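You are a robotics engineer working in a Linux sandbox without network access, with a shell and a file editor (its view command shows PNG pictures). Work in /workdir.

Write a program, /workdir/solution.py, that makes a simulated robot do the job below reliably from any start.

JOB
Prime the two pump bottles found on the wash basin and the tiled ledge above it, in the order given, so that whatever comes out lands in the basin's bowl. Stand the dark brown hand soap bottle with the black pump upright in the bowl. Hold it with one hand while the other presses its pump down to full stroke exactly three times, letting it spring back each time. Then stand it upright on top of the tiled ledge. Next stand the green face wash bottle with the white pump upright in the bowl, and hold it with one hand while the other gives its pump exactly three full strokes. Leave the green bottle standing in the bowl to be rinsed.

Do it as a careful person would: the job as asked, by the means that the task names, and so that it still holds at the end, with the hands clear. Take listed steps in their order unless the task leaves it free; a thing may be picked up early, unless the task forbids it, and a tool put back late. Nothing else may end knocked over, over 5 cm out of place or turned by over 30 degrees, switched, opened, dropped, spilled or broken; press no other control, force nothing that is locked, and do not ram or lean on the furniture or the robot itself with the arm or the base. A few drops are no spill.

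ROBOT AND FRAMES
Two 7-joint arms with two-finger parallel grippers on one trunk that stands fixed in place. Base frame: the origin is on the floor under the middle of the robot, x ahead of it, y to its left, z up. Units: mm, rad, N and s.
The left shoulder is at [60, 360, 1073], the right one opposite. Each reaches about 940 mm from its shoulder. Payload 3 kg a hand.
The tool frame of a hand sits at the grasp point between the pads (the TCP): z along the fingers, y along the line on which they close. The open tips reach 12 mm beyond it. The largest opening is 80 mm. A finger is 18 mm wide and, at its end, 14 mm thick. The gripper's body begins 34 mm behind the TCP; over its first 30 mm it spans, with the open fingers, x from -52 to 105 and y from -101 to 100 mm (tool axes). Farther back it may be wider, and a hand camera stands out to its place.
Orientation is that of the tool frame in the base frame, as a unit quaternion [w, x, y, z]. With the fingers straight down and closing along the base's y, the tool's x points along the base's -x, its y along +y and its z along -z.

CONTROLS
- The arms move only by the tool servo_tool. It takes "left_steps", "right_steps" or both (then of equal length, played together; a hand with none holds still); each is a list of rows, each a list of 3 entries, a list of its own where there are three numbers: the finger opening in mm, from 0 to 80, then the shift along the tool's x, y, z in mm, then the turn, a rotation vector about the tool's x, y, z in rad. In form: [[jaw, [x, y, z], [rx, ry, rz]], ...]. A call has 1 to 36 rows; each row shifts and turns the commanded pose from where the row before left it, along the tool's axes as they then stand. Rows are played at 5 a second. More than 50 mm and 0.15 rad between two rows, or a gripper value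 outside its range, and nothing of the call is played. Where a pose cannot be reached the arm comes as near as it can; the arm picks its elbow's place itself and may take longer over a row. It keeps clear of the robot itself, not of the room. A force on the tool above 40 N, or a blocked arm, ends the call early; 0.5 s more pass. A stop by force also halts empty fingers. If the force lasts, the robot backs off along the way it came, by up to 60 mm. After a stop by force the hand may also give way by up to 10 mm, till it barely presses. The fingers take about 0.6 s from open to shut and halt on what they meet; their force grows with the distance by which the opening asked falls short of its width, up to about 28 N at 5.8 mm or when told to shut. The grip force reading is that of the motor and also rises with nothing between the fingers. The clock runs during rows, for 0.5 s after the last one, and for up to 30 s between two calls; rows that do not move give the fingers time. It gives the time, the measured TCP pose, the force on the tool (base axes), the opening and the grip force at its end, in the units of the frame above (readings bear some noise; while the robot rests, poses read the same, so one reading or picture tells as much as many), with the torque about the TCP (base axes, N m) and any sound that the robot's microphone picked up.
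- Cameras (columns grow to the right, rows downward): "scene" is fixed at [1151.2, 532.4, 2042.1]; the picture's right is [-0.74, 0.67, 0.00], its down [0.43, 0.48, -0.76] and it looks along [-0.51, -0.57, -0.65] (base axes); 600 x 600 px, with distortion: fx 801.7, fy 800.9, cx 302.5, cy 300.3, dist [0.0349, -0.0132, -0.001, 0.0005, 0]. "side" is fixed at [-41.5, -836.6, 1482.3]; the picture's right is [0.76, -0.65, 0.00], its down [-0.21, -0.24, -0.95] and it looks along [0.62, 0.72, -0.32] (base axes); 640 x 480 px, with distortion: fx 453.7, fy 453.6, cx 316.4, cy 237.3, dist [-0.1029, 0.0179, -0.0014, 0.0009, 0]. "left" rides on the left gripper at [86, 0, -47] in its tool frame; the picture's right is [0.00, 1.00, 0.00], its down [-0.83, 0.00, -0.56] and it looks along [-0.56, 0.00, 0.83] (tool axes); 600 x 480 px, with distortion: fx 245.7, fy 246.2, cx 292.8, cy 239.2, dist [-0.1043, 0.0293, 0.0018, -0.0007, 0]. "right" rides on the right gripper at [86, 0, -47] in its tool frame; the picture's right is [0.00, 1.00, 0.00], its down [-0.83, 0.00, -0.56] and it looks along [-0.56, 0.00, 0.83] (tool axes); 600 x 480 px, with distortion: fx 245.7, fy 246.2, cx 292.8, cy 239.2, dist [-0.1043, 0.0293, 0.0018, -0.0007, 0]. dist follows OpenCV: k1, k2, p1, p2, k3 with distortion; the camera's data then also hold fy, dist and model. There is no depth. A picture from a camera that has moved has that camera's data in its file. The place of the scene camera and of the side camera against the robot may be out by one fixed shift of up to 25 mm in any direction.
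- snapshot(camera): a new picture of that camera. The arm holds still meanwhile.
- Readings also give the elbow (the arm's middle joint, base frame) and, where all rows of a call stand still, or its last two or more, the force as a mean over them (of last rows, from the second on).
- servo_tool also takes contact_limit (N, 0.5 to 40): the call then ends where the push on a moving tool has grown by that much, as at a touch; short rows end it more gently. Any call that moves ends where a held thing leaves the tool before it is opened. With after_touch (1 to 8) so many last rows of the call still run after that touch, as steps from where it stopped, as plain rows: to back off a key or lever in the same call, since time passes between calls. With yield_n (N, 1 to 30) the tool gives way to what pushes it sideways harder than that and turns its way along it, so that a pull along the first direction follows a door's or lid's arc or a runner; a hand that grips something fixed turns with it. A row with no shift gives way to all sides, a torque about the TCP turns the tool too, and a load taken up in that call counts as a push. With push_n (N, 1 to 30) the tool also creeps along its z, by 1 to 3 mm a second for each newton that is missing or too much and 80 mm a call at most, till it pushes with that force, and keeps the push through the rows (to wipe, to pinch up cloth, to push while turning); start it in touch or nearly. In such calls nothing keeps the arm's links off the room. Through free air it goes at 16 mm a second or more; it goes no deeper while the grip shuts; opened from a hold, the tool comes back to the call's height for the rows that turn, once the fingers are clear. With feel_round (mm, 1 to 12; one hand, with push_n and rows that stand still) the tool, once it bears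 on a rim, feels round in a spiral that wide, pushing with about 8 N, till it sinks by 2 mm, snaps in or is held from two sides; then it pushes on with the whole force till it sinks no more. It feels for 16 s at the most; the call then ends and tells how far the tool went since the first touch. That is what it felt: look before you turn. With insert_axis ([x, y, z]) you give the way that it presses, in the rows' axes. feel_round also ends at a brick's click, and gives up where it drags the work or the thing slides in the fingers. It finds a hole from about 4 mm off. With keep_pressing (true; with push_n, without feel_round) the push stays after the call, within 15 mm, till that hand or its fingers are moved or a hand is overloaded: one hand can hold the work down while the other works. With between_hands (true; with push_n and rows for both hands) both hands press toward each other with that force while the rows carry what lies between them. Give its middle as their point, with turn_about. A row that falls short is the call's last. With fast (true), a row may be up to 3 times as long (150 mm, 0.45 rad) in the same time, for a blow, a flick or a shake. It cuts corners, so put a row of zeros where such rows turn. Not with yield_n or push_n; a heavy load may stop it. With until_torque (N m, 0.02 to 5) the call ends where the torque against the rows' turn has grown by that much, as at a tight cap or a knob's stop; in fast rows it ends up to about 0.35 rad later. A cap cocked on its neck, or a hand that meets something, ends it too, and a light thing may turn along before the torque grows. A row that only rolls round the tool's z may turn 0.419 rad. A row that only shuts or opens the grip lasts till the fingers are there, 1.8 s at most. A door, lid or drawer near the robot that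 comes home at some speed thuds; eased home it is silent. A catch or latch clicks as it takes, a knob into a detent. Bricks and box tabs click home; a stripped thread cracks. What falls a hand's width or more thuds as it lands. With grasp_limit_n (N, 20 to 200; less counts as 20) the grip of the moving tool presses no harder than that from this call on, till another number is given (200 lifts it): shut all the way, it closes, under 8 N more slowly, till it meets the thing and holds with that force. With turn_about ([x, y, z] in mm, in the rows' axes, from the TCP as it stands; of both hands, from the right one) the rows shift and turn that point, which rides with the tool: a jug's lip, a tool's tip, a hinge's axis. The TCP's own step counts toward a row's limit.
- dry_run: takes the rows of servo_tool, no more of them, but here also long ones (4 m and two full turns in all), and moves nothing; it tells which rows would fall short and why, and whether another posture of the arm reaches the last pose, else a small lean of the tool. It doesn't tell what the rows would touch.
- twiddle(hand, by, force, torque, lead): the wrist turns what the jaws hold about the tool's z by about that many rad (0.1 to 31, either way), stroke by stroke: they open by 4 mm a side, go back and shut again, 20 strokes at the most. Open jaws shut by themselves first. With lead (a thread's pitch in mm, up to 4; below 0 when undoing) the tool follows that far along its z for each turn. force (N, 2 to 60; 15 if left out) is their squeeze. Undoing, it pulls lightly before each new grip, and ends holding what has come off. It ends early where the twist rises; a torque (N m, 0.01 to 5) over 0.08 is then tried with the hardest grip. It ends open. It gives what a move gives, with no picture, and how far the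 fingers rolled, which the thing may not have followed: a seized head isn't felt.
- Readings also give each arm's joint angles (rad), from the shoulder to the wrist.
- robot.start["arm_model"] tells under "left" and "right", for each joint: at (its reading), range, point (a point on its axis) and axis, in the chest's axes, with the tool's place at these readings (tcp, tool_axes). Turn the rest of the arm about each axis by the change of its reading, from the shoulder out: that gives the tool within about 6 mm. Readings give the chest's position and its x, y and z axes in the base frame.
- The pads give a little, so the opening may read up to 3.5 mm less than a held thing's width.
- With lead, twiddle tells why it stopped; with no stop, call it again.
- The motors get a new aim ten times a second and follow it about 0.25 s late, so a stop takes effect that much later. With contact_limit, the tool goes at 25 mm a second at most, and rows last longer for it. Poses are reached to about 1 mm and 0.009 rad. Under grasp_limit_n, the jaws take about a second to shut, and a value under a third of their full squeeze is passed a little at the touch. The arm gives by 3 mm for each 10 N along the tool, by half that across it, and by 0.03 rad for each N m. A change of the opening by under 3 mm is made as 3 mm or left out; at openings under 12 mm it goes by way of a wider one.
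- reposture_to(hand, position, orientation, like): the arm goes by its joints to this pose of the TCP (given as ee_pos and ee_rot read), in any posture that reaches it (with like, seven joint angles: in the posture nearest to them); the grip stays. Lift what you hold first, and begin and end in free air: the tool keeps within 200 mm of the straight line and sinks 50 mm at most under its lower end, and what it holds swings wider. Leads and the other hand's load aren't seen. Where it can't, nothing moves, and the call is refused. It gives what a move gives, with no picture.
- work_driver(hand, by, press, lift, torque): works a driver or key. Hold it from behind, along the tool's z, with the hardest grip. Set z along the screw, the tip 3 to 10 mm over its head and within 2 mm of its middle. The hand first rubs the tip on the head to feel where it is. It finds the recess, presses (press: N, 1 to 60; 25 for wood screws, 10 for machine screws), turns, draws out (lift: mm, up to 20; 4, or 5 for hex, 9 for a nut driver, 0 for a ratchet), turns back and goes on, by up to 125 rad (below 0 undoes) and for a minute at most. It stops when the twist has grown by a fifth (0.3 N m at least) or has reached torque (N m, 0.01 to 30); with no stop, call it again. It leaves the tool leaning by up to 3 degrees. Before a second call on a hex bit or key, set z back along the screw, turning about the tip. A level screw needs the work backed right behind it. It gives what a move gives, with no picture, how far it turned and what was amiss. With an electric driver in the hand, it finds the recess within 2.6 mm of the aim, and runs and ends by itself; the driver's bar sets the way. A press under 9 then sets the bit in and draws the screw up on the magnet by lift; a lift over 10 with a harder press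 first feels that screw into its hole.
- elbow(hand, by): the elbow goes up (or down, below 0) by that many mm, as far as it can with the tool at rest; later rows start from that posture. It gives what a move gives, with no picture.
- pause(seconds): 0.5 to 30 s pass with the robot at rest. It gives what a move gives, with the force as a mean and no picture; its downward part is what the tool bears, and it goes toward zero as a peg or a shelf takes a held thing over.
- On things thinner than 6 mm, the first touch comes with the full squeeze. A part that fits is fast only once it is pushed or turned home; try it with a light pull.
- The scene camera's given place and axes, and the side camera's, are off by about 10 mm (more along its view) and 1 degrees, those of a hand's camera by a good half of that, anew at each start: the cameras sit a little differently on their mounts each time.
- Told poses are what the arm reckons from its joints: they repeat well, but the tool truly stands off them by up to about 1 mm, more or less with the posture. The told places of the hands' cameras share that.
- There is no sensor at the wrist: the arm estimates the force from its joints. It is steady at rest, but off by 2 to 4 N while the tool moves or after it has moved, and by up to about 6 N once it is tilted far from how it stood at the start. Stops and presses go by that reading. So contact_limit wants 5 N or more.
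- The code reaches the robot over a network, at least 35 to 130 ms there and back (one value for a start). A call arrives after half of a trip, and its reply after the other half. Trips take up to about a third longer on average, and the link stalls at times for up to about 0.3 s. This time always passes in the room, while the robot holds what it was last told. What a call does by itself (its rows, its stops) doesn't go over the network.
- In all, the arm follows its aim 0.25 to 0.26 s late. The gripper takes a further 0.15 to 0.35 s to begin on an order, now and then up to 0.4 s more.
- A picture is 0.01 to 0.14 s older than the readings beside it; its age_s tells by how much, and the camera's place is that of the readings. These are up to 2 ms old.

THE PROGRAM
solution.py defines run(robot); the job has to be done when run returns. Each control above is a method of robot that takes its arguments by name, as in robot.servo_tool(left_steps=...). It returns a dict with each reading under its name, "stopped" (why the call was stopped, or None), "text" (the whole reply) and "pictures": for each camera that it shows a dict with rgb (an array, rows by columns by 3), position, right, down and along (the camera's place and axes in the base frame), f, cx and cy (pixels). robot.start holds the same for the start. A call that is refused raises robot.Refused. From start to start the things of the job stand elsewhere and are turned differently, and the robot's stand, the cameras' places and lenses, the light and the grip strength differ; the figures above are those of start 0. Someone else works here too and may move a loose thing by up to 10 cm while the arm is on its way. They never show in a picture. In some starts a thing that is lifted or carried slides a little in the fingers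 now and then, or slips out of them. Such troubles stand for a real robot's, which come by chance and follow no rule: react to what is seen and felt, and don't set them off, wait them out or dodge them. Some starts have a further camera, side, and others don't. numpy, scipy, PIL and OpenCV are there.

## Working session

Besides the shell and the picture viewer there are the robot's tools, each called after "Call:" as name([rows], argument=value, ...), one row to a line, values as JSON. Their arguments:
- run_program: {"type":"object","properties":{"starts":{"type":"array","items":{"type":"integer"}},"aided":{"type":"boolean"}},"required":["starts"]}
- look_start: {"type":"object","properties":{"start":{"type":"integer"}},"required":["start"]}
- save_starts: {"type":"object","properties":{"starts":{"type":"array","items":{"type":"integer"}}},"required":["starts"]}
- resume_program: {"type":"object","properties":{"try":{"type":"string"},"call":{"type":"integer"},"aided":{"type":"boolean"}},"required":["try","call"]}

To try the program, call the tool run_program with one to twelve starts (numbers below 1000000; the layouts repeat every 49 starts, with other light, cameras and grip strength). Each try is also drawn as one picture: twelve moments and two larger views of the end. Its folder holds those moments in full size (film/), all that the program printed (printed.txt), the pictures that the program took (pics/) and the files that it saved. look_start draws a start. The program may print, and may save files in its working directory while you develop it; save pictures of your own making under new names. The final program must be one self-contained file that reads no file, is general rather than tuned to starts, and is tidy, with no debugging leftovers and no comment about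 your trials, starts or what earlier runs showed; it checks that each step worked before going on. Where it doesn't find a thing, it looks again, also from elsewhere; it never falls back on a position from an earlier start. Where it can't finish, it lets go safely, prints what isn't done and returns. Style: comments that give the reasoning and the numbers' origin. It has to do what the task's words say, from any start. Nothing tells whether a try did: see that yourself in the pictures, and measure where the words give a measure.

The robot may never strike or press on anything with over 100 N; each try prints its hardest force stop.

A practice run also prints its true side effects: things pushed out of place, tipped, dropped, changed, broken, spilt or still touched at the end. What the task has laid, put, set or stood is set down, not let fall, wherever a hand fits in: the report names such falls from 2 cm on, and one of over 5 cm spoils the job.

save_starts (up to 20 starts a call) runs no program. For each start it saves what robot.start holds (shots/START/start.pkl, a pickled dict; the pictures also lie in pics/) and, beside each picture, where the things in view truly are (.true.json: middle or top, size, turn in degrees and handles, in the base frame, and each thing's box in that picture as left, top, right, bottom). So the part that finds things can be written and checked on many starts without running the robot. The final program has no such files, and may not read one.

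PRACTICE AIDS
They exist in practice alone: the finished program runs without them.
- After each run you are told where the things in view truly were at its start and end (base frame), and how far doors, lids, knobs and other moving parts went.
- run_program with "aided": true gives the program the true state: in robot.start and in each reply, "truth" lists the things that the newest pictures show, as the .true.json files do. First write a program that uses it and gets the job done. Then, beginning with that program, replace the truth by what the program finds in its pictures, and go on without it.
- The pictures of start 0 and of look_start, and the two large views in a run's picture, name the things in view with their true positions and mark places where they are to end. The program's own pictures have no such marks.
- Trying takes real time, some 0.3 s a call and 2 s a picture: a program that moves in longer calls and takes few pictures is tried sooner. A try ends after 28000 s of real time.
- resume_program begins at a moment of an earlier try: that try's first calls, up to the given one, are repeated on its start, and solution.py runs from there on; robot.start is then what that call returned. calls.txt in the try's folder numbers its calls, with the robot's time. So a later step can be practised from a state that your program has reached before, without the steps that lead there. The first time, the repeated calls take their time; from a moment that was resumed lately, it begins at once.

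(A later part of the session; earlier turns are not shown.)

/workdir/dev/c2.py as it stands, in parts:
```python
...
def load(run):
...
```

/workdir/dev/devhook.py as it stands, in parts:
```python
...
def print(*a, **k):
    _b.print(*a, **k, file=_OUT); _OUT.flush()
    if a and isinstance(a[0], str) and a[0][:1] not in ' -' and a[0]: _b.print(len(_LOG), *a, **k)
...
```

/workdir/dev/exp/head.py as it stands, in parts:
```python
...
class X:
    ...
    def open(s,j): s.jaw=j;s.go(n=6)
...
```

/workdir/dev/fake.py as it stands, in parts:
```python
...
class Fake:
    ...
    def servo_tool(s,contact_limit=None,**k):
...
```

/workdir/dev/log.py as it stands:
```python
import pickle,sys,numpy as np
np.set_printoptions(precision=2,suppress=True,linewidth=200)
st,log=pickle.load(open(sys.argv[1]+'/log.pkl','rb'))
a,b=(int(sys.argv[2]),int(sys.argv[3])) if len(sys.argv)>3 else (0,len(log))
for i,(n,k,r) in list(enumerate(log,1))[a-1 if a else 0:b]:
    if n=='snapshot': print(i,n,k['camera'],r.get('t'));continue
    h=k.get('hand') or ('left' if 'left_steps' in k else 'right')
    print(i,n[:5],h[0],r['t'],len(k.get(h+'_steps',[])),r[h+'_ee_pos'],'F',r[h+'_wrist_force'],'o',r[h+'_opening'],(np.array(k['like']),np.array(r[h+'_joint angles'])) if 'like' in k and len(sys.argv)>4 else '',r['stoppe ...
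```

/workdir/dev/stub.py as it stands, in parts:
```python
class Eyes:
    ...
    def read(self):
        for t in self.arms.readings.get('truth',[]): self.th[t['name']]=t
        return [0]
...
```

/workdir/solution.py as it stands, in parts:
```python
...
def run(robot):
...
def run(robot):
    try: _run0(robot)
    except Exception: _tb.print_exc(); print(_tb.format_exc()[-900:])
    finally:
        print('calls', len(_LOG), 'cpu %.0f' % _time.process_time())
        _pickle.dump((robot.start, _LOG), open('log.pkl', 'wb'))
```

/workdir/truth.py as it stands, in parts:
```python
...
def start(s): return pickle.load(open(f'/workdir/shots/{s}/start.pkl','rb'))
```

Call:
run_program(starts=[215,226,227,228,229,230,231,232,233,234,235,236])

```text
start 215: the program ran to its end; ended at 401 s after 186 calls; force stops 1, the hardest at 40 N; side effects: none; picture: runs/020_start215/film.png
truly, at the start (base frame, mm): hand soap bottle middle [638.0, 107.0, 949.0], turned -112.0 degrees; wash basin bowl top [410.0, 155.0, 766.0], turned 180.0 degrees; hand soap pump middle [638.0, 113.0, 1041.0], slid to -0.0 (shut 0.0, open 11.0); tiled ledge top [800.0, -200.0, 1195.0], turned 180.0 degrees; face wash bottle middle [784.0, 0.0, 1261.0], turned -160.0 degrees; face wash pump middle [782.0, 5.0, 1349.0], slid to -0.0 (shut 0.0, open 11.0)
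truly, at the end (base frame, mm): hand soap bottle middle [755.0, 294.0, 1264.0], turned -97.0 degrees; wash basin bowl top [410.0, 155.0, 766.0], turned 180.0 degrees; hand soap pump middle [753.0, 300.0, 1356.0], slid to -0.0 (shut 0.0, open 11.0); tiled ledge top [800.0, -200.0, 1195.0], turned 180.0 degrees; face wash bottle middle [382.0, 209.0, 833.0], turned -164.0 degrees; face wash pump middle [380.0, 214.0, 921.0], slid to -0.0 (shut 0.0, open 11.0)
truly, parts that move: hand soap pump slides from 0 (shut) to 11 (open) mm: -0 at the start, -0 to 11 on the way, -0 at the end; face wash pump slides from 0 (shut) to 11 (open) mm: -0 at the start, -0 to 11 on the way, -0 at the end; dental wall cabinet right door turns from 0 (shut) to 100 (open) degrees: 0 at the start, 0 to 0 on the way, 0 at the end; basin tap lever turns from 0 (shut) to 24 (open) degrees: -0 at the start, -0 to -0 on the way, -0 at the end; basin tap collar turns from -45 (shut) to 45 (open) degrees: 0 at the start, 0 to 0 on the way, 0 at the end; full flush key slides from 0 (shut) to 5 (open) mm: -0 at the start, -0 to -0 on the way, -0 at the end; electric toothbrush power button slides from 0 (shut) to 3 (open) mm: -0 at the start, -0 to -0 on the way, -0 at the end
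4 Setback: the left arm strays from the posture that was foreseen
186 calls 186 cpu 91

start 226: the program ran to its end; ended at 450 s after 219 calls; force stops 0; side effects: none; picture: runs/020_start226/film.png
truly, at the start (base frame, mm): hand soap bottle middle [611.0, -59.0, 949.0], turned -28.0 degrees; wash basin bowl top [360.0, 105.0, 766.0], turned 180.0 degrees; hand soap pump middle [605.0, -59.0, 1041.0], slid to -0.0 (shut 0.0, open 11.0); tiled ledge top [750.0, -250.0, 1195.0], turned 180.0 degrees; face wash bottle middle [750.0, -22.0, 1261.0], turned -113.0 degrees; face wash pump middle [745.0, -20.0, 1349.0], slid to -0.0 (shut 0.0, open 11.0)
truly, at the end (base frame, mm): hand soap bottle middle [703.0, 324.0, 1264.0], turned -80.0 degrees; wash basin bowl top [360.0, 105.0, 766.0], turned 180.0 degrees; hand soap pump middle [700.0, 329.0, 1356.0], slid to -0.0 (shut 0.0, open 11.0); tiled ledge top [750.0, -250.0, 1195.0], turned 180.0 degrees; face wash bottle middle [319.0, 106.0, 833.0], turned -44.0 degrees; face wash pump middle [315.0, 102.0, 921.0], slid to -0.0 (shut 0.0, open 11.0)
truly, parts that move: hand soap pump slides from 0 (shut) to 11 (open) mm: -0 at the start, -0 to 11 on the way, -0 at the end; face wash pump slides from 0 (shut) to 11 (open) mm: -0 at the start, -0 to 11 on the way, -0 at the end; basin tap lever turns from 0 (shut) to 24 (open) degrees: -0 at the start, -0 to -0 on the way, -0 at the end; basin tap collar turns from -45 (shut) to 45 (open) degrees: 0 at the start, 0 to 0 on the way, 0 at the end; full flush key slides from 0 (shut) to 5 (open) mm: -0 at the start, -0 to -0 on the way, -0 at the end; electric toothbrush power button slides from 0 (shut) to 3 (open) mm: -0 at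 the start, -0 to -0 on the way, -0 at the end
219 calls 219 cpu 110

start 227: the program ran to its end; ended at 419 s after 197 calls; force stops 0; side effects: none; picture: runs/020_start227/film.png
truly, at the start (base frame, mm): hand soap bottle middle [588.0, -126.0, 949.0], turned 140.0 degrees; wash basin bowl top [360.0, 105.0, 766.0], turned -180.0 degrees; hand soap pump middle [594.0, -127.0, 1041.0], slid to -0.0 (shut 0.0, open 11.0); tiled ledge top [750.0, -250.0, 1195.0], turned -180.0 degrees; face wash bottle middle [708.0, 25.0, 1261.0], turned 31.0 degrees; face wash pump middle [711.0, 20.0, 1349.0], slid to -0.0 (shut 0.0, open 11.0)
truly, at the end (base frame, mm): hand soap bottle middle [708.0, 348.0, 1264.0], turned 177.0 degrees; wash basin bowl top [360.0, 105.0, 766.0], turned -180.0 degrees; hand soap pump middle [713.0, 350.0, 1356.0], slid to -0.0 (shut 0.0, open 11.0); tiled ledge top [750.0, -250.0, 1195.0], turned -180.0 degrees; face wash bottle middle [323.0, 104.0, 833.0], turned 2.0 degrees; face wash pump middle [324.0, 98.0, 921.0], slid to -0.0 (shut 0.0, open 11.0)
truly, parts that move: hand soap pump slides from 0 (shut) to 11 (open) mm: -0 at the start, -0 to 11 on the way, -0 at the end; face wash pump slides from 0 (shut) to 11 (open) mm: -0 at the start, -0 to 11 on the way, -0 at the end; basin tap lever turns from 0 (shut) to 24 (open) degrees: -0 at the start, -0 to -0 on the way, -0 at the end; basin tap collar turns from -45 (shut) to 45 (open) degrees: 0 at the start, 0 to 0 on the way, 0 at the end; full flush key slides from 0 (shut) to 5 (open) mm: -0 at the start, -0 to -0 on the way, -0 at the end; short flush key slides from 0 (shut) to 5 (open) mm: -0 at the start, -0 to -0 on the way, -0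 at the end
197 calls 197 cpu 97

start 228: the program ran to its end; ended at 424 s after 196 calls; force stops 0; side effects: none; picture: runs/020_start228/film.png
truly, at the start (base frame, mm): hand soap bottle middle [656.0, 37.0, 949.0], turned 19.0 degrees; wash basin bowl top [410.0, 155.0, 766.0], turned -180.0 degrees; hand soap pump middle [652.0, 32.0, 1041.0], slid to -0.0 (shut 0.0, open 11.0); tiled ledge top [800.0, -200.0, 1195.0], turned -180.0 degrees; face wash bottle middle [778.0, 308.0, 1261.0], turned 114.0 degrees; face wash pump middle [783.0, 310.0, 1349.0], slid to -0.0 (shut 0.0, open 11.0)
truly, at the end (base frame, mm): hand soap bottle middle [772.0, -43.0, 1264.0], turned -99.0 degrees; wash basin bowl top [410.0, 155.0, 766.0], turned -180.0 degrees; hand soap pump middle [770.0, -37.0, 1356.0], slid to -0.0 (shut 0.0, open 11.0); tiled ledge top [800.0, -200.0, 1195.0], turned -180.0 degrees; face wash bottle middle [383.0, 209.0, 833.0], turned -163.0 degrees; face wash pump middle [381.0, 214.0, 921.0], slid to -0.0 (shut 0.0, open 11.0)
truly, parts that move: hand soap pump slides from 0 (shut) to 11 (open) mm: -0 at the start, -0 to 11 on the way, -0 at the end; face wash pump slides from 0 (shut) to 11 (open) mm: -0 at the start, -0 to 11 on the way, -0 at the end; dental wall cabinet right door turns from 0 (shut) to 100 (open) degrees: 0 at the start, 0 to 0 on the way, 0 at the end; basin tap lever turns from 0 (shut) to 24 (open) degrees: -0 at the start, -0 to -0 on the way, -0 at the end; basin tap collar turns from -45 (shut) to 45 (open) degrees: 0 at the start, 0 to 0 on the way, 0 at the end; electric toothbrush power button slides from 0 (shut) to 3 (open) mm: -0 at the start, -0 to -0 on the way, -0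 at the end
196 calls 196 cpu 97

start 229: the program ran to its end; ended at 461 s after 224 calls; force stops 0; side effects: none; picture: runs/020_start229/film.png
truly, at the start (base frame, mm): hand soap bottle middle [598.0, 52.0, 949.0], turned 178.0 degrees; wash basin bowl top [360.0, 205.0, 766.0], turned -180.0 degrees; hand soap pump middle [604.0, 55.0, 1041.0], slid to -0.0 (shut 0.0, open 11.0); tiled ledge top [750.0, -150.0, 1195.0], turned -180.0 degrees; face wash bottle middle [721.0, 276.0, 1261.0], turned -40.0 degrees; face wash pump middle [718.0, 272.0, 1349.0], slid to -0.0 (shut 0.0, open 11.0); deodorant cap middle [732.0, -398.0, 1306.0], turned -120.0 degrees; deodorant stick middle [732.0, -398.0, 1245.0], turned -120.0 degrees; body oil cap middle [728.0, -458.0, 1311.0], turned -120.0 degrees; body oil bottle middle [728.0, -458.0, 1248.0], turned -120.0 degrees; serum bottle middle [772.0, -376.0, 1265.0], turned -120.0 degrees; serum cap middle [772.0, -376.0, 1348.0], turned -120.0 degrees; hair paste cap middle [732.0, -515.0, 1270.0], turned -120.0 degrees; hair paste pot middle [732.0, -515.0, 1230.0], turned -120.0 degrees; black basket middle [774.0, -452.0, 1242.0], turned 180.0 degrees; perfume cap middle [774.0, -478.0, 1341.0], turned -120.0 degrees
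truly, at the end (base frame, mm): hand soap bottle middle [705.0, -55.0, 1264.0], turned -118.0 degrees; wash basin bowl top [360.0, 205.0, 766.0], turned -180.0 degrees; hand soap pump middle [705.0, -49.0, 1356.0], slid to -0.0 (shut 0.0, open 11.0); tiled ledge top [750.0, -150.0, 1195.0], turned -180.0 degrees; face wash bottle middle [323.0, 255.0, 833.0], turned -118.0 degrees; face wash pump middle [318.0, 258.0, 921.0], slid to -0.0 (shut 0.0, open 11.0)
truly, parts that move: hand soap pump slides from 0 (shut) to 11 (open) mm: -0 at the start, -0 to 11 on the way, -0 at the end; face wash pump slides from 0 (shut) to 11 (open) mm: -0 at the start, -0 to 11 on the way, -0 at the end; basin tap lever turns from 0 (shut) to 24 (open) degrees: -0 at the start, -0 to -0 on the way, -0 at the end; basin tap collar turns from -45 (shut) to 45 (open) degrees: 0 at the start, 0 to 0 on the way, 0 at the end; full flush key slides from 0 (shut) to 5 (open) mm: -0 at the start, -0 to -0 on the way, -0 at the end; short flush key slides from 0 (shut) to 5 (open) mm: -0 at the start, -0 to -0 on the way, -0 at the end; dental wall cabinet right door turns from 0 (shut) to 100 (open) degrees: 0 at the start, 0 to 0 on the way, 0 at the end
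128 Setback: the left hand stayed 2 mm short: stopped in row 6 (left hand): the held thing left the tool; the commanded pose is now the measured one
143 Setback: the face wash bottle isn't as it seemed from afar
224 calls 224 cpu 119

start 230: the program ran to its end; ended at 409 s after 193 calls; force stops 2, the hardest at 40 N; side effects: none; picture: runs/020_start230/film.png
truly, at the start (base frame, mm): hand soap bottle middle [595.0, -140.0, 949.0], turned 108.0 degrees; wash basin bowl top [360.0, 105.0, 766.0], turned -180.0 degrees; hand soap pump middle [600.0, -144.0, 1041.0], slid to -0.0 (shut 0.0, open 11.0); tiled ledge top [750.0, -250.0, 1195.0], turned -180.0 degrees; face wash bottle middle [683.0, 165.0, 1261.0], turned 171.0 degrees; face wash pump middle [684.0, 170.0, 1349.0], slid to -0.0 (shut 0.0, open 11.0)
truly, at the end (base frame, mm): hand soap bottle middle [709.0, -190.0, 1264.0], turned 164.0 degrees; wash basin bowl top [360.0, 105.0, 766.0], turned -180.0 degrees; hand soap pump middle [715.0, -189.0, 1356.0], slid to -0.0 (shut 0.0, open 11.0); tiled ledge top [750.0, -250.0, 1195.0], turned -180.0 degrees; face wash bottle middle [372.0, 183.0, 833.0], turned 163.0 degrees; face wash pump middle [373.0, 188.0, 921.0], slid to -0.0 (shut 0.0, open 11.0)
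truly, parts that move: hand soap pump slides from 0 (shut) to 11 (open) mm: -0 at the start, -0 to 11 on the way, -0 at the end; face wash pump slides from 0 (shut) to 11 (open) mm: -0 at the start, -0 to 11 on the way, -0 at the end; dental wall cabinet right door turns from 0 (shut) to 100 (open) degrees: 0 at the start, 0 to 0 on the way, 0 at the end; vanity mirror glass turns from 0 (shut) to 50 (open) degrees: 0 at the start, 0 to 0 on the way, 0 at the end; basin tap lever turns from 0 (shut) to 24 (open) degrees: -0 at the start, -0 to -0 on the way, -0 at the end; basin tap collar turns from -45 (shut) to 45 (open) degrees: 0 at the start, 0 to 0 on the way, 0 at the end; full flush key slides from 0 (shut) to 5 (open) mm: -0 at the start, -0 to -0 on the way, -0 at the end; electric toothbrush power button slides from 0 (shut) to 3 (open) mm: -0 at the start, -0 to -0 on the way, -0 at the end
193 calls 193 cpu 101

start 231: the program ran to its end; ended at 415 s after 194 calls; force stops 0; side effects: none; picture: runs/020_start231/film.png
truly, at the start (base frame, mm): hand soap bottle middle [666.0, -154.0, 950.0], turned -171.0 degrees; wash basin bowl top [410.0, 55.0, 766.0], turned 180.0 degrees; hand soap pump middle [671.0, -151.0, 1041.0], slid to -0.0 (shut 0.0, open 11.0); tiled ledge top [800.0, -300.0, 1195.0], turned 180.0 degrees; face wash bottle middle [784.0, 27.0, 1261.0], turned -26.0 degrees; face wash pump middle [782.0, 22.0, 1349.0], slid to -0.0 (shut 0.0, open 11.0)
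truly, at the end (base frame, mm): hand soap bottle middle [755.0, -247.0, 1264.0], turned -144.0 degrees; wash basin bowl top [410.0, 55.0, 766.0], turned 180.0 degrees; hand soap pump middle [758.0, -241.0, 1356.0], slid to -0.0 (shut 0.0, open 11.0); tiled ledge top [800.0, -300.0, 1195.0], turned 180.0 degrees; face wash bottle middle [420.0, -25.0, 833.0], turned 2.0 degrees; face wash pump middle [421.0, -31.0, 921.0], slid to -0.0 (shut 0.0, open 11.0)
truly, parts that move: hand soap pump slides from 0 (shut) to 11 (open) mm: -0 at the start, -0 to 11 on the way, -0 at the end; face wash pump slides from 0 (shut) to 11 (open) mm: -0 at the start, -0 to 11 on the way, -0 at the end; dental wall cabinet right door turns from 0 (shut) to 100 (open) degrees: 0 at the start, 0 to 0 on the way, 0 at the end; basin tap lever turns from 0 (shut) to 24 (open) degrees: -0 at the start, -0 to -0 on the way, -0 at the end; basin tap collar turns from -45 (shut) to 45 (open) degrees: 0 at the start, 0 to 0 on the way, 0 at the end
194 calls 194 cpu 103

start 232: the program ran to its end; ended at 391 s after 195 calls; force stops 0; side effects: none; picture: runs/020_start232/film.png
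truly, at the start (base frame, mm): hand soap bottle middle [559.0, 39.0, 949.0], turned -72.0 degrees; wash basin bowl top [360.0, 255.0, 766.0], turned -180.0 degrees; hand soap pump middle [555.0, 43.0, 1041.0], slid to -0.0 (shut 0.0, open 11.0); tiled ledge top [750.0, -100.0, 1195.0], turned -180.0 degrees; face wash bottle middle [740.0, 225.0, 1261.0], turned 141.0 degrees; face wash pump middle [743.0, 229.0, 1349.0], slid to -0.0 (shut 0.0, open 11.0); deodorant cap middle [732.0, -348.0, 1306.0], turned -120.0 degrees; body oil cap middle [728.0, -408.0, 1311.0], turned -120.0 degrees; deodorant stick middle [732.0, -348.0, 1245.0], turned -120.0 degrees; body oil bottle middle [728.0, -408.0, 1248.0], turned -120.0 degrees; hair paste cap middle [732.0, -465.0, 1270.0], turned -120.0 degrees; serum bottle middle [772.0, -326.0, 1265.0], turned -120.0 degrees; serum cap middle [772.0, -326.0, 1348.0], turned -120.0 degrees; perfume cap middle [774.0, -428.0, 1341.0], turned -120.0 degrees; perfume bottle middle [774.0, -428.0, 1261.0], turned -120.0 degrees; black basket middle [774.0, -402.0, 1242.0], turned 180.0 degrees
truly, at the end (base frame, mm): hand soap bottle middle [719.0, 497.0, 1264.0], turned -48.0 degrees; wash basin bowl top [360.0, 255.0, 766.0], turned -180.0 degrees; hand soap pump middle [713.0, 499.0, 1356.0], slid to -0.0 (shut 0.0, open 11.0); tiled ledge top [750.0, -100.0, 1195.0], turned -180.0 degrees; face wash bottle middle [318.0, 258.0, 833.0], turned -79.0 degrees; face wash pump middle [313.0, 257.0, 921.0], slid to -0.0 (shut 0.0, open 11.0)
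truly, parts that move: hand soap pump slides from 0 (shut) to 11 (open) mm: -0 at the start, -0 to 11 on the way, -0 at the end; face wash pump slides from 0 (shut) to 11 (open) mm: -0 at the start, -0 to 11 on the way, -0 at the end; basin tap lever turns from 0 (shut) to 24 (open) degrees: -0 at the start, -0 to -0 on the way, -0 at the end; basin tap collar turns from -45 (shut) to 45 (open) degrees: 0 at the start, 0 to 0 on the way, 0 at the end; full flush key slides from 0 (shut) to 5 (open) mm: -0 at the start, -0 to -0 on the way, -0 at the end
195 calls 195 cpu 87

start 233: the program ran to its end; ended at 432 s after 190 calls; force stops 0; side effects: none; picture: runs/020_start233/film.png
truly, at the start (base frame, mm): hand soap bottle middle [720.0, -220.0, 949.0], turned -67.0 degrees; wash basin bowl top [460.0, 5.0, 766.0], turned 180.0 degrees; hand soap pump middle [715.0, -216.0, 1041.0], slid to -0.0 (shut 0.0, open 11.0); tiled ledge top [850.0, -350.0, 1195.0], turned 180.0 degrees; face wash bottle middle [848.0, 237.0, 1261.0], turned 42.0 degrees; face wash pump middle [852.0, 233.0, 1349.0], slid to -0.0 (shut 0.0, open 11.0)
truly, at the end (base frame, mm): hand soap bottle middle [809.0, -211.0, 1264.0], turned -92.0 degrees; wash basin bowl top [460.0, 5.0, 766.0], turned 180.0 degrees; hand soap pump middle [806.0, -205.0, 1356.0], slid to -0.0 (shut 0.0, open 11.0); tiled ledge top [850.0, -350.0, 1195.0], turned 180.0 degrees; face wash bottle middle [473.0, -74.0, 833.0], turned 8.0 degrees; face wash pump middle [474.0, -79.0, 921.0], slid to -0.0 (shut 0.0, open 11.0)
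truly, parts that move: hand soap pump slides from 0 (shut) to 11 (open) mm: -0 at the start, -0 to 11 on the way, -0 at the end; face wash pump slides from 0 (shut) to 11 (open) mm: -0 at the start, -0 to 11 on the way, -0 at the end; vanity mirror glass turns from 0 (shut) to 50 (open) degrees: 0 at the start, 0 to 0 on the way, 0 at the end; full flush key slides from 0 (shut) to 5 (open) mm: -0 at the start, -0 to -0 on the way, -0 at the end; basin tap lever turns from 0 (shut) to 24 (open) degrees: -0 at the start, -0 to -0 on the way, -0 at the end; basin tap collar turns from -45 (shut) to 45 (open) degrees: 0 at the start, 0 to 0 on the way, 0 at the end
190 calls 190 cpu 101

start 234: the program ran to its end; ended at 406 s after 189 calls; force stops 0; side effects: none; picture: runs/020_start234/film.png
truly, at the start (base frame, mm): hand soap bottle middle [409.0, -392.0, 949.0], turned 76.0 degrees; wash basin bowl top [435.0, -74.0, 766.0], turned 135.0 degrees; hand soap pump middle [411.0, -399.0, 1041.0], slid to -0.0 (shut 0.0, open 11.0); tiled ledge top [460.0, -601.0, 1195.0], turned 135.0 degrees; face wash bottle middle [861.0, -236.0, 1261.0], turned -6.0 degrees; face wash pump middle [861.0, -242.0, 1349.0], slid to -0.0 (shut 0.0, open 11.0)
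truly, at the end (base frame, mm): hand soap bottle middle [592.0, -403.0, 1264.0], turned 51.0 degrees; wash basin bowl top [435.0, -74.0, 766.0], turned 135.0 degrees; hand soap pump middle [590.0, -409.0, 1356.0], slid to -0.0 (shut 0.0, open 11.0); tiled ledge top [460.0, -601.0, 1195.0], turned 135.0 degrees; face wash bottle middle [386.0, -138.0, 833.0], turned -41.0 degrees; face wash pump middle [383.0, -142.0, 921.0], slid to -0.0 (shut 0.0, open 11.0); nose spray cap middle [553.0, -573.0, 1277.0], turned -170.0 degrees; deodorant cap middle [272.0, -764.0, 1306.0], turned -165.0 degrees; hay fever tablet box middle [499.0, -664.0, 1283.0], turned -141.0 degrees; nose spray bottle middle [553.0, -573.0, 1229.0], turned -170.0 degrees; serum cap middle [315.0, -776.0, 1348.0], turned -165.0 degrees; cotton pad box middle [484.0, -658.0, 1229.0], turned 133.0 degrees; deodorant stick middle [272.0, -764.0, 1245.0], turned -165.0 degrees; serum bottle middle [315.0, -776.0, 1265.0], turned -165.0 degrees
truly, parts that move: hand soap pump slides from 0 (shut) to 11 (open) mm: -0 at the start, -0 to 11 on the way, -0 at the end; face wash pump slides from 0 (shut) to 11 (open) mm: -0 at the start, -0 to 11 on the way, -0 at the end; basin tap lever turns from 0 (shut) to 24 (open) degrees: -0 at the start, -0 to -0 on the way, -0 at the end; basin tap collar turns from -45 (shut) to 45 (open) degrees: 0 at the start, 0 to 0 on the way, 0 at the end; full flush key slides from 0 (shut) to 5 (open) mm: -0 at the start, -0 to -0 on the way, -0 at the end
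189 calls 189 cpu 97

start 235: the program ran to its end; ended at 386 s after 190 calls; force stops 0; side effects: none; picture: runs/020_start235/film.png
truly, at the start (base frame, mm): hand soap bottle middle [622.0, 78.0, 949.0], turned 71.0 degrees; wash basin bowl top [410.0, 205.0, 766.0], turned -180.0 degrees; hand soap pump middle [623.0, 72.0, 1041.0], slid to -0.0 (shut 0.0, open 11.0); tiled ledge top [800.0, -150.0, 1195.0], turned -180.0 degrees; face wash bottle middle [770.0, 334.0, 1261.0], turned -28.0 degrees; face wash pump middle [767.0, 329.0, 1349.0], slid to -0.0 (shut 0.0, open 11.0); deodorant cap middle [782.0, -398.0, 1306.0], turned -120.0 degrees; deodorant stick middle [782.0, -398.0, 1245.0], turned -120.0 degrees; body oil cap middle [778.0, -458.0, 1311.0], turned -120.0 degrees; body oil bottle middle [778.0, -458.0, 1248.0], turned -120.0 degrees; serum bottle middle [822.0, -376.0, 1265.0], turned -120.0 degrees; serum cap middle [822.0, -376.0, 1348.0], turned -120.0 degrees; hair paste cap middle [782.0, -515.0, 1270.0], turned -120.0 degrees; black basket middle [824.0, -452.0, 1242.0], turned 180.0 degrees; perfume cap middle [824.0, -478.0, 1341.0], turned -120.0 degrees; perfume bottle middle [824.0, -478.0, 1261.0], turned -120.0 degrees
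truly, at the end (base frame, mm): hand soap bottle middle [769.0, -75.0, 1264.0], turned 77.0 degrees; wash basin bowl top [410.0, 205.0, 766.0], turned -180.0 degrees; hand soap pump middle [771.0, -81.0, 1356.0], slid to -0.0 (shut 0.0, open 11.0); tiled ledge top [800.0, -150.0, 1195.0], turned -180.0 degrees; face wash bottle middle [382.0, 262.0, 833.0], turned -129.0 degrees; face wash pump middle [378.0, 265.0, 921.0], slid to -0.0 (shut 0.0, open 11.0)
truly, parts that move: hand soap pump slides from 0 (shut) to 11 (open) mm: -0 at the start, -0 to 11 on the way, -0 at the end; face wash pump slides from 0 (shut) to 11 (open) mm: -0 at the start, -0 to 11 on the way, -0 at the end; basin tap lever turns from 0 (shut) to 24 (open) degrees: -0 at the start, -0 to -0 on the way, -0 at the end; basin tap collar turns from -45 (shut) to 45 (open) degrees: 0 at the start, 0 to 0 on the way, 0 at the end; full flush key slides from 0 (shut) to 5 (open) mm: -0 at the start, -0 to -0 on the way, -0 at the end; short flush key slides from 0 (shut) to 5 (open) mm: -0 at the start, -0 to -0 on the way, -0 at the end
190 calls 190 cpu 87

start 236: the program ran to its end; ended at 414 s after 195 calls; force stops 0; side effects: none; picture: runs/020_start236/film.png
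truly, at the start (base frame, mm): hand soap bottle middle [560.0, -11.0, 949.0], turned 177.0 degrees; wash basin bowl top [360.0, 105.0, 766.0], turned 180.0 degrees; hand soap pump middle [566.0, -9.0, 1041.0], slid to -0.0 (shut 0.0, open 11.0); tiled ledge top [750.0, -250.0, 1195.0], turned 180.0 degrees; face wash bottle middle [752.0, 97.0, 1261.0], turned 145.0 degrees; face wash pump middle [755.0, 101.0, 1349.0], slid to -0.0 (shut 0.0, open 11.0)
truly, at the end (base frame, mm): hand soap bottle middle [705.0, -195.0, 1264.0], turned -137.0 degrees; wash basin bowl top [360.0, 105.0, 766.0], turned 180.0 degrees; hand soap pump middle [708.0, -189.0, 1356.0], slid to -0.0 (shut 0.0, open 11.0); tiled ledge top [750.0, -250.0, 1195.0], turned 180.0 degrees; face wash bottle middle [318.0, 107.0, 833.0], turned -74.0 degrees; face wash pump middle [312.0, 105.0, 921.0], slid to -0.0 (shut 0.0, open 11.0)
truly, parts that move: hand soap pump slides from 0 (shut) to 11 (open) mm: -0 at the start, -0 to 11 on the way, -0 at the end; face wash pump slides from 0 (shut) to 11 (open) mm: -0 at the start, -0 to 11 on the way, -0 at the end; dental wall cabinet right door turns from 0 (shut) to 100 (open) degrees: 0 at the start, 0 to 0 on the way, 0 at the end; vanity mirror glass turns from 0 (shut) to 50 (open) degrees: 0 at the start, 0 to 0 on the way, 0 at the end; dental wall cabinet left door turns from 0 (shut) to 100 (open) degrees: 0 at the start, 0 to 0 on the way, 0 at the end; basin tap lever turns from 0 (shut) to 24 (open) degrees: -0 at the start, -0 to -0 on the way, -0 at the end; basin tap collar turns from -45 (shut) to 45 (open) degrees: 0 at the start, 0 to 0 on the way, 0 at the end; full flush key slides from 0 (shut) to 5 (open) mm: -0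 at the start, -0 to -0 on the way, -0 at the end
195 calls 195 cpu 97
```

```bash
cd /workdir; cat > dev/brief.sh <<'E'
for r in "$@"; do echo "== $r"; grep -h "^-- \|SPARE\|Setback\|lifted\|down\|sunk\|stands\|  grip" $r/trace.txt | tr '\n' ' ' | sed 's/-- /\n/g; s/stopped in row [0-9]* ([a-z]*/st/g; s/  */ /g; s/\[[^]]*\] \[[^]]*\]//g; s/try [0-9.]* //g' | cut -c1-290; echo; done
E
cat > dev/slides.py <<'E'
import sys,glob,re
for r in sorted(glob.glob(sys.argv[1])):
    t=open(r+'/trace.txt').read();out=[]
    for m in t.split('-- move')[1:]:
        m=m.split('-- prime')[0];g=re.search(r'grip \w+ (\S+) (\S+) (\S+)',m)
        if not g: continue
        o=re.findall(r'(?:lifted|leg) (\S+)',m);d=re.findall(r'down .*? (-?\d+\.\d) \S+\n',m);s=re.findall(r'sunk .*?(-?\d+\.\d)\n',m)
        if not d or float(d[-1])>4 or len(d)>1 or abs(float(o[-1])-float(g[2]))>1.5: out.append((m.split()[0],'jaw',g[1],g[2],'F',g[3],o,'down',d,'sunk',s))
    p=[re.findall(r'push (\S+) (\S+)',l)[-1]+(('STOP',) if '40 N' in l else ()) for l in t.splitlines() if 'push' in l]
    print(r[5:],t.count('-- move'),'moves',len(p),'strokes',' '.join('/'.join(x) for x in p),*out)
E
python3 dev/slides.py 'runs/020*' | cut -c1-330; bash dev/brief.sh runs/020_start229; python3 dev/log.py runs/020_start229 124 146 | cut -c1-170; wc -l /tmp/cover1.txt; grep -v "BOWL" /tmp/cover1.txt; grep -c " v" /tmp/cover1.txt
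```

```text
020_start215 3 moves 6 strokes 27.8/-1.4 28.8/-1.6 27.6/-1.5 24.4/-0.3 13.5/3.6/STOP 26.5/-0.4
020_start226 4 moves 6 strokes 22.7/-0.6 24.5/-0.3 27.3/-0.4 32.3/0.8 31.4/1.2 32.0/1.0
020_start227 3 moves 6 strokes 25.9/-1.7 25.8/-1.4 28.6/-1.5 28.5/1.4 25.6/1.4 25.3/1.5 ('hand', 'jaw', '58.0', '28.3', 'F', '36.3', ['28.3', '28.3', '28.3'], 'down', ['4.9'], 'sunk', ['-2.3']) ('hand', 'jaw', '58.0', '28.3', 'F', '36.3', ['28.0', '28.0', '28.0'], 'down', ['14.2'], 'sunk', ['-3.1'])
020_start228 3 moves 6 strokes 29.7/-1.5 28.1/-1.4 27.5/-1.3 29.8/-0.3 32.5/-0.5 24.5/-0.3 ('hand', 'jaw', '58.0', '28.7', 'F', '34.2', ['28.2', '28.2', '28.2'], 'down', ['14.9'], 'sunk', ['-2.1'])
020_start229 5 moves 6 strokes 29.5/-0.5 29.7/-0.4 33.0/-0.3 26.0/1.0 31.9/0.8 31.2/0.9 ('face', 'jaw', '58.0', '27.5', 'F', '25.9', [], 'down', [], 'sunk', []) ('face', 'jaw', '58.0', '28.1', 'F', '25.6', ['26.2', '26.0', '26.0'], 'down', ['20.5'], 'sunk', ['0.1'])
020_start230 3 moves 6 strokes 20.7/-1.5 25.1/-1.3 11.8/2.2/STOP 33.2/-0.6 13.9/3.9/STOP 31.2/-0.3 ('face', 'jaw', '58.0', '28.1', 'F', '25.7', ['28.1', '28.1', '27.5'], 'down', ['9.8'], 'sunk', ['-2.7'])
020_start231 3 moves 6 strokes 31.1/-1.5 30.1/-1.3 28.5/-1.3 32.9/0.8 30.3/0.7 34.2/0.6 ('hand', 'jaw', '58.0', '27.8', 'F', '21.6', ['27.8', '27.5', '27.5'], 'down', ['14.4'], 'sunk', ['-2.4'])
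020_start232 3 moves 6 strokes 22.1/-0.1 24.6/-0.3 24.0/-0.2 24.8/0.7 26.5/0.5 28.4/0.7
020_start233 3 moves 6 strokes 28.5/-2.2 29.0/-2.1 28.3/-2.0 21.5/0.2 22.9/0.2 24.1/0.5
020_start234 3 moves 6 strokes 24.4/-1.5 22.6/-1.2 20.9/-1.4 23.2/-0.2 28.8/-0.2 25.9/-0.2
020_start235 3 moves 6 strokes 22.2/-0.6 25.0/-0.6 27.2/-0.5 22.8/-0.5 23.8/-0.7 26.1/-0.4
020_start236 3 moves 6 strokes 29.0/-1.3 32.0/-1.4 28.5/-1.5 19.2/-1.5 23.5/-1.6 22.2/-1.6
== runs/020_start229

move hand soap right m122 (236,-151,1014 b-30 t40 top) (-32,54,900 b40 t40 top) 23.2 grip right 58.0 28.3 26.2  lifted 28.3 leg 28.3 leg 28.0 down st 0.9 28.0 
prime right m135 (-33,50,899 b100 t10 und) (-33,53,937 b-140 t55 top) 96.4 grip right 58 28.2 25.8  
move hand soap right m114 (-34,51,900 b90 t40 und) (345,-262,1329 b80 t40 und) 176.9 grip right 58.0 28.8 25.9  lifted 28.8 leg 28.8 leg 28.8 down st 0.9 28.8 
move face wash left m113 (357,75,1321 b-40 t30 und) (-28,57,892 b-130 t30 und) 235.0 grip left 58.0 27.5 25.9  Setback: the left hand stayed 2 mm short: st hand): the held thing left the tool; the commanded pose is now the measured one 
move face wash left m112 (355,69,1321 b-40 t30 und) (-28,57,892 b-130 t30 und) 277.6 Setback: the face wash bottle isn't as it seemed from afar 
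move face wash left m108 (338,59,1321 b-40 t30 und) (-28,57,892 b-130 t30 und) 315.7 grip left 58.0 28.1 25.6  lifted 26.2 leg 26.0 leg 26.0 down st 20.5 26.0 sunk None 0.1 
prime right m127 (-38,49,892 b100 t10 und) (-38,52,929 b-150 t55 top) 387.7 grip right 58 27.7 26.6  

124 servo l 262.1 3 [699.0, 293.2, 1334.6] F [-0.1, 3.0, 3.1] o 57.8  
125 snapshot left None
126 servo l 263.6 4 [719.5, 277.9, 1321.1] F [-2.5, 5.2, 3.4] o 57.8  
127 servo l 265.8 6 [719.5, 278.0, 1323.0] F [1.3, 4.4, 7.6] o 27.5  
128 servo l 267.8 6 [719.0, 265.4, 1359.2] F [-0.3, 5.1, 1.6] o 0.0  stopped in row 6 (left hand): the held thing left the tool; the commanded pose is now the measured on
129 servo l 269.7 7 [663.3, 312.4, 1420.8] F [-0.1, 4.3, 2.2] o 0.0  
130 servo l 273.8 10 [445.4, 147.9, 1446.2] F [1.4, 4.7, 2.0] o 79.4  
131 servo l 275.7 6 [334.3, 202.0, 1414.0] F [-1.1, 0.9, 1.5] o 79.4  
132 servo l 277.6 7 [230.1, 359.3, 1404.1] F [-0.1, -0.2, -0.6] o 79.4  
133 snapshot left None
134 snapshot right None
135 snapshot scene None
136 snapshot side None
137 servo l 297.8 6 [235.9, 236.9, 1462.8] F [-1.0, 3.4, 1.2] o 58.6  
138 servo l 299.8 7 [395.4, 148.0, 1494.0] F [-1.9, 5.2, 1.8] o 58.6  
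139 servo l 302.5 10 [597.3, 328.7, 1452.6] F [-0.9, 5.4, 2.5] o 58.6  
140 snapshot left None
141 snapshot scene None
142 servo l 304.7 6 [658.3, 320.0, 1364.6] F [-3.3, 2.5, 3.8] o 58.6  
143 snapshot left None
144 servo l 307.1 7 [597.6, 330.5, 1452.0] F [-0.8, 5.7, 2.2] o 58.6  
145 servo l 311.2 14 [397.0, 38.6, 1294.9] F [1.0, -0.1, -1.2] o 80.0  
146 servo l 312.9 6 [268.3, 89.5, 1293.7] F [1.9, -4.0, -0.8] o 80.0  
61 /tmp/cover1.txt
1
```

View /workdir/runs/020_start229/film.png

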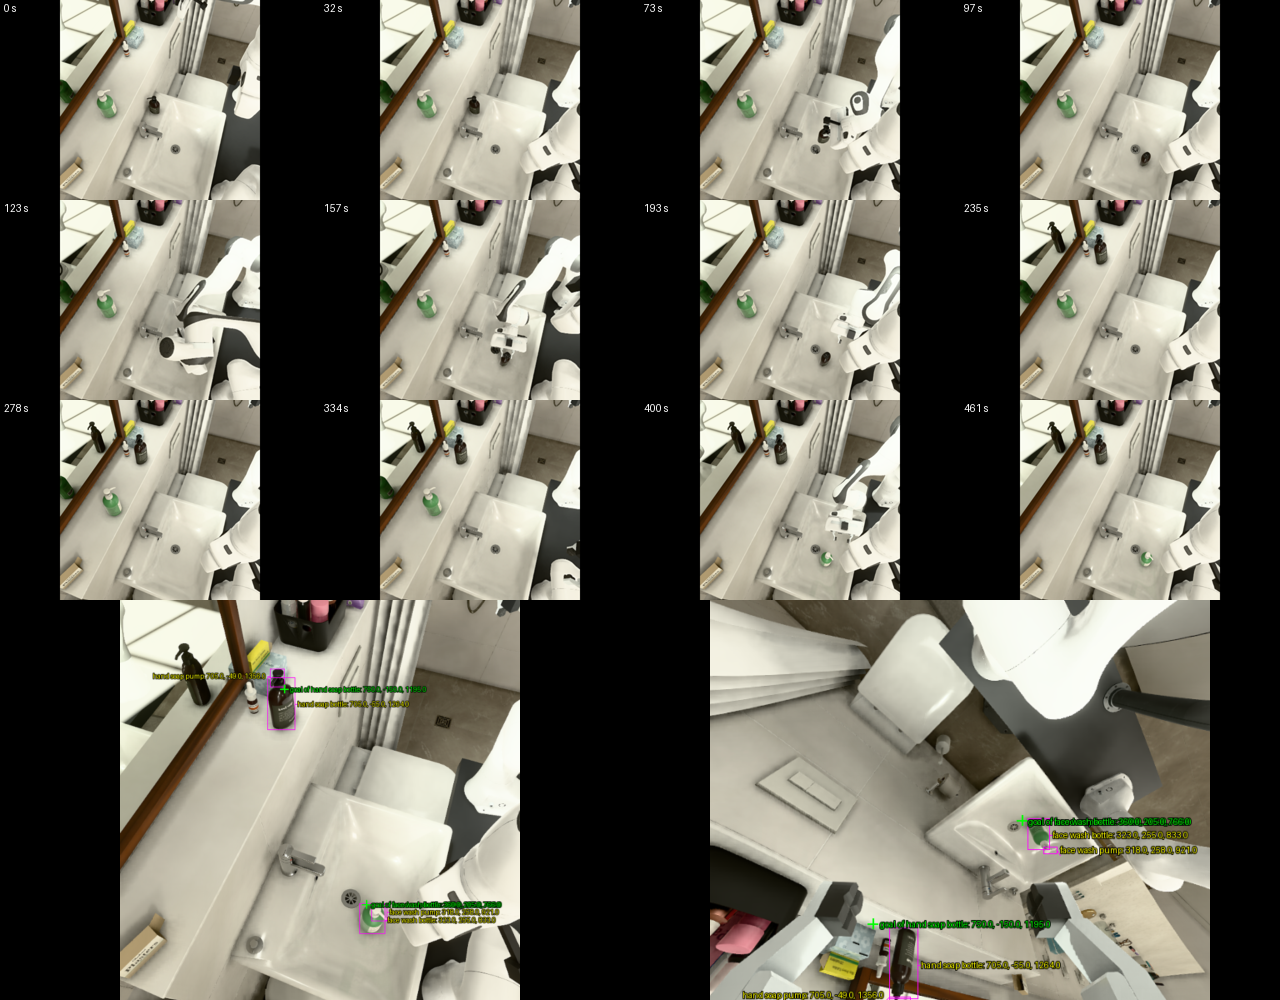

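```bash
cd /workdir; cp solution.py /tmp/sol_keep.py; python3 - <<'E'
import pickle
st,log=pickle.load(open('runs/016_start206/log.pkl','rb'))
n,k,r=log[60];print(n,k,r['stopped'])
open('solution.py','w').write(f'''def run(robot):
    def pump(r): return [t.get('now') for t in r.get('truth', []) if t['name'] == 'hand soap pump']
    print('before', robot.start.get('left_ee_pos'), pump(robot.start))
    r = robot.servo_tool(**{k!r})
    print(r['left_ee_pos'], r['left_wrist_force'], r['stopped'], pump(r))
''')
E
cat solution.py
```

```text
servo_tool {'left_steps': [[0.0, [-0.004374271787387585, -0.003477433653984008, 1.2499875092181583], [9.202638546279214e-20, -1.7167944626765945e-19, -3.483376143498387e-17]], [0.0, [-0.004374271787341399, -0.0034774336540408513, 1.249987509218272], [9.202638546279214e-20, -1.7167944626765945e-19, -3.483376143498387e-17]]]} stopped in row 2 (left hand): the force on the tool passed its limit at 40 N (the readings are from after the stop); the commanded pose is now the measured one
def run(robot):
    def pump(r): return [t.get('now') for t in r.get('truth', []) if t['name'] == 'hand soap pump']
    print('before', robot.start.get('left_ee_pos'), pump(robot.start))
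    r = robot.servo_tool(**{'left_steps': [[0.0, [-0.004374271787387585, -0.003477433653984008, 1.2499875092181583], [9.202638546279214e-20, -1.7167944626765945e-19, -3.483376143498387e-17]], [0.0, [-0.004374271787341399, -0.0034774336540408513, 1.249987509218272], [9.202638546279214e-20, -1.7167944626765945e-19, -3.483376143498387e-17]]]})
    print(r['left_ee_pos'], r['left_wrist_force'], r['stopped'], pump(r))
```

Call:
resume_program(try="016_start206", call=60, aided=true)

```text
start 206: the program ran to its end; ended at 141 s after 1 calls; force stops 1, the hardest at 40 N; side effects: hand soap is still touched; hand soap pump is still touched; picture: runs/021_start206/film.png
truly, at the start (base frame, mm): hand soap bottle middle [614.0, 132.0, 949.0], turned 155.0 degrees; wash basin bowl top [410.0, 255.0, 766.0], turned -180.0 degrees; hand soap pump middle [620.0, 132.0, 1041.0], slid to -0.0 (shut 0.0, open 11.0); tiled ledge top [800.0, -100.0, 1195.0], turned -180.0 degrees; face wash bottle middle [802.0, 376.0, 1261.0], turned -39.0 degrees; face wash pump middle [799.0, 372.0, 1349.0], slid to -0.0 (shut 0.0, open 11.0); deodorant cap middle [782.0, -348.0, 1306.0], turned -120.0 degrees; body oil cap middle [778.0, -408.0, 1311.0], turned -120.0 degrees; deodorant stick middle [782.0, -348.0, 1245.0], turned -120.0 degrees; body oil bottle middle [778.0, -408.0, 1248.0], turned -120.0 degrees; hair paste cap middle [782.0, -465.0, 1270.0], turned -120.0 degrees; hair paste pot middle [782.0, -465.0, 1230.0], turned -120.0 degrees; serum bottle middle [822.0, -326.0, 1265.0], turned -120.0 degrees; serum cap middle [822.0, -326.0, 1348.0], turned -120.0 degrees; perfume cap middle [824.0, -428.0, 1341.0], turned -120.0 degrees; perfume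 bottle middle [824.0, -428.0, 1261.0], turned -120.0 degrees
truly, at the end (base frame, mm): hand soap bottle middle [382.0, 308.0, 836.0], turned -140.0 degrees; wash basin bowl top [410.0, 255.0, 766.0], turned -180.0 degrees; hand soap pump middle [385.0, 314.0, 921.0], slid to 6.8 (shut 0.0, open 11.0); tiled ledge top [800.0, -100.0, 1195.0], turned -180.0 degrees; face wash bottle middle [802.0, 376.0, 1261.0], turned -39.0 degrees; face wash pump middle [799.0, 372.0, 1349.0], slid to -0.0 (shut 0.0, open 11.0); basin tap lever middle [630.0, 267.0, 1009.0], turned to -0.0 degrees (shut 0.0, open 24.0); basin tap collar middle [648.0, 267.0, 989.0], turned to 0.0 degrees (shut -45.0, open 45.0); basin plug middle [650.0, 500.0, 893.0], turned -180.0 degrees
truly, parts that move: hand soap pump slides from 0 (shut) to 11 (open) mm: -0 at the start, -0 to 9.7 on the way, 6.8 at the end; face wash pump slides from 0 (shut) to 11 (open) mm: -0 at the start, -0 to -0 on the way, -0 at the end; basin tap lever turns from 0 (shut) to 24 (open) degrees: -0 at the start, -0 to -0 on the way, -0 at the end; basin tap collar turns from -45 (shut) to 45 (open) degrees: 0 at the start, 0 to 0 on the way, 0 at the end
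before [383.1, 307.4, 935.5] [9.7]
[383.3, 307.0, 937.3] [-1.5, 0.2, 11.8] stopped in row 2 (left hand): the force on the tool passed its limit at 40 N (the readings are from after the stop); the commanded pose is now the measured one [7.8]
```

```bash
cd /workdir; cp /tmp/sol_keep.py solution.py; wc -l solution.py
```

```text
1655 solution.py
```

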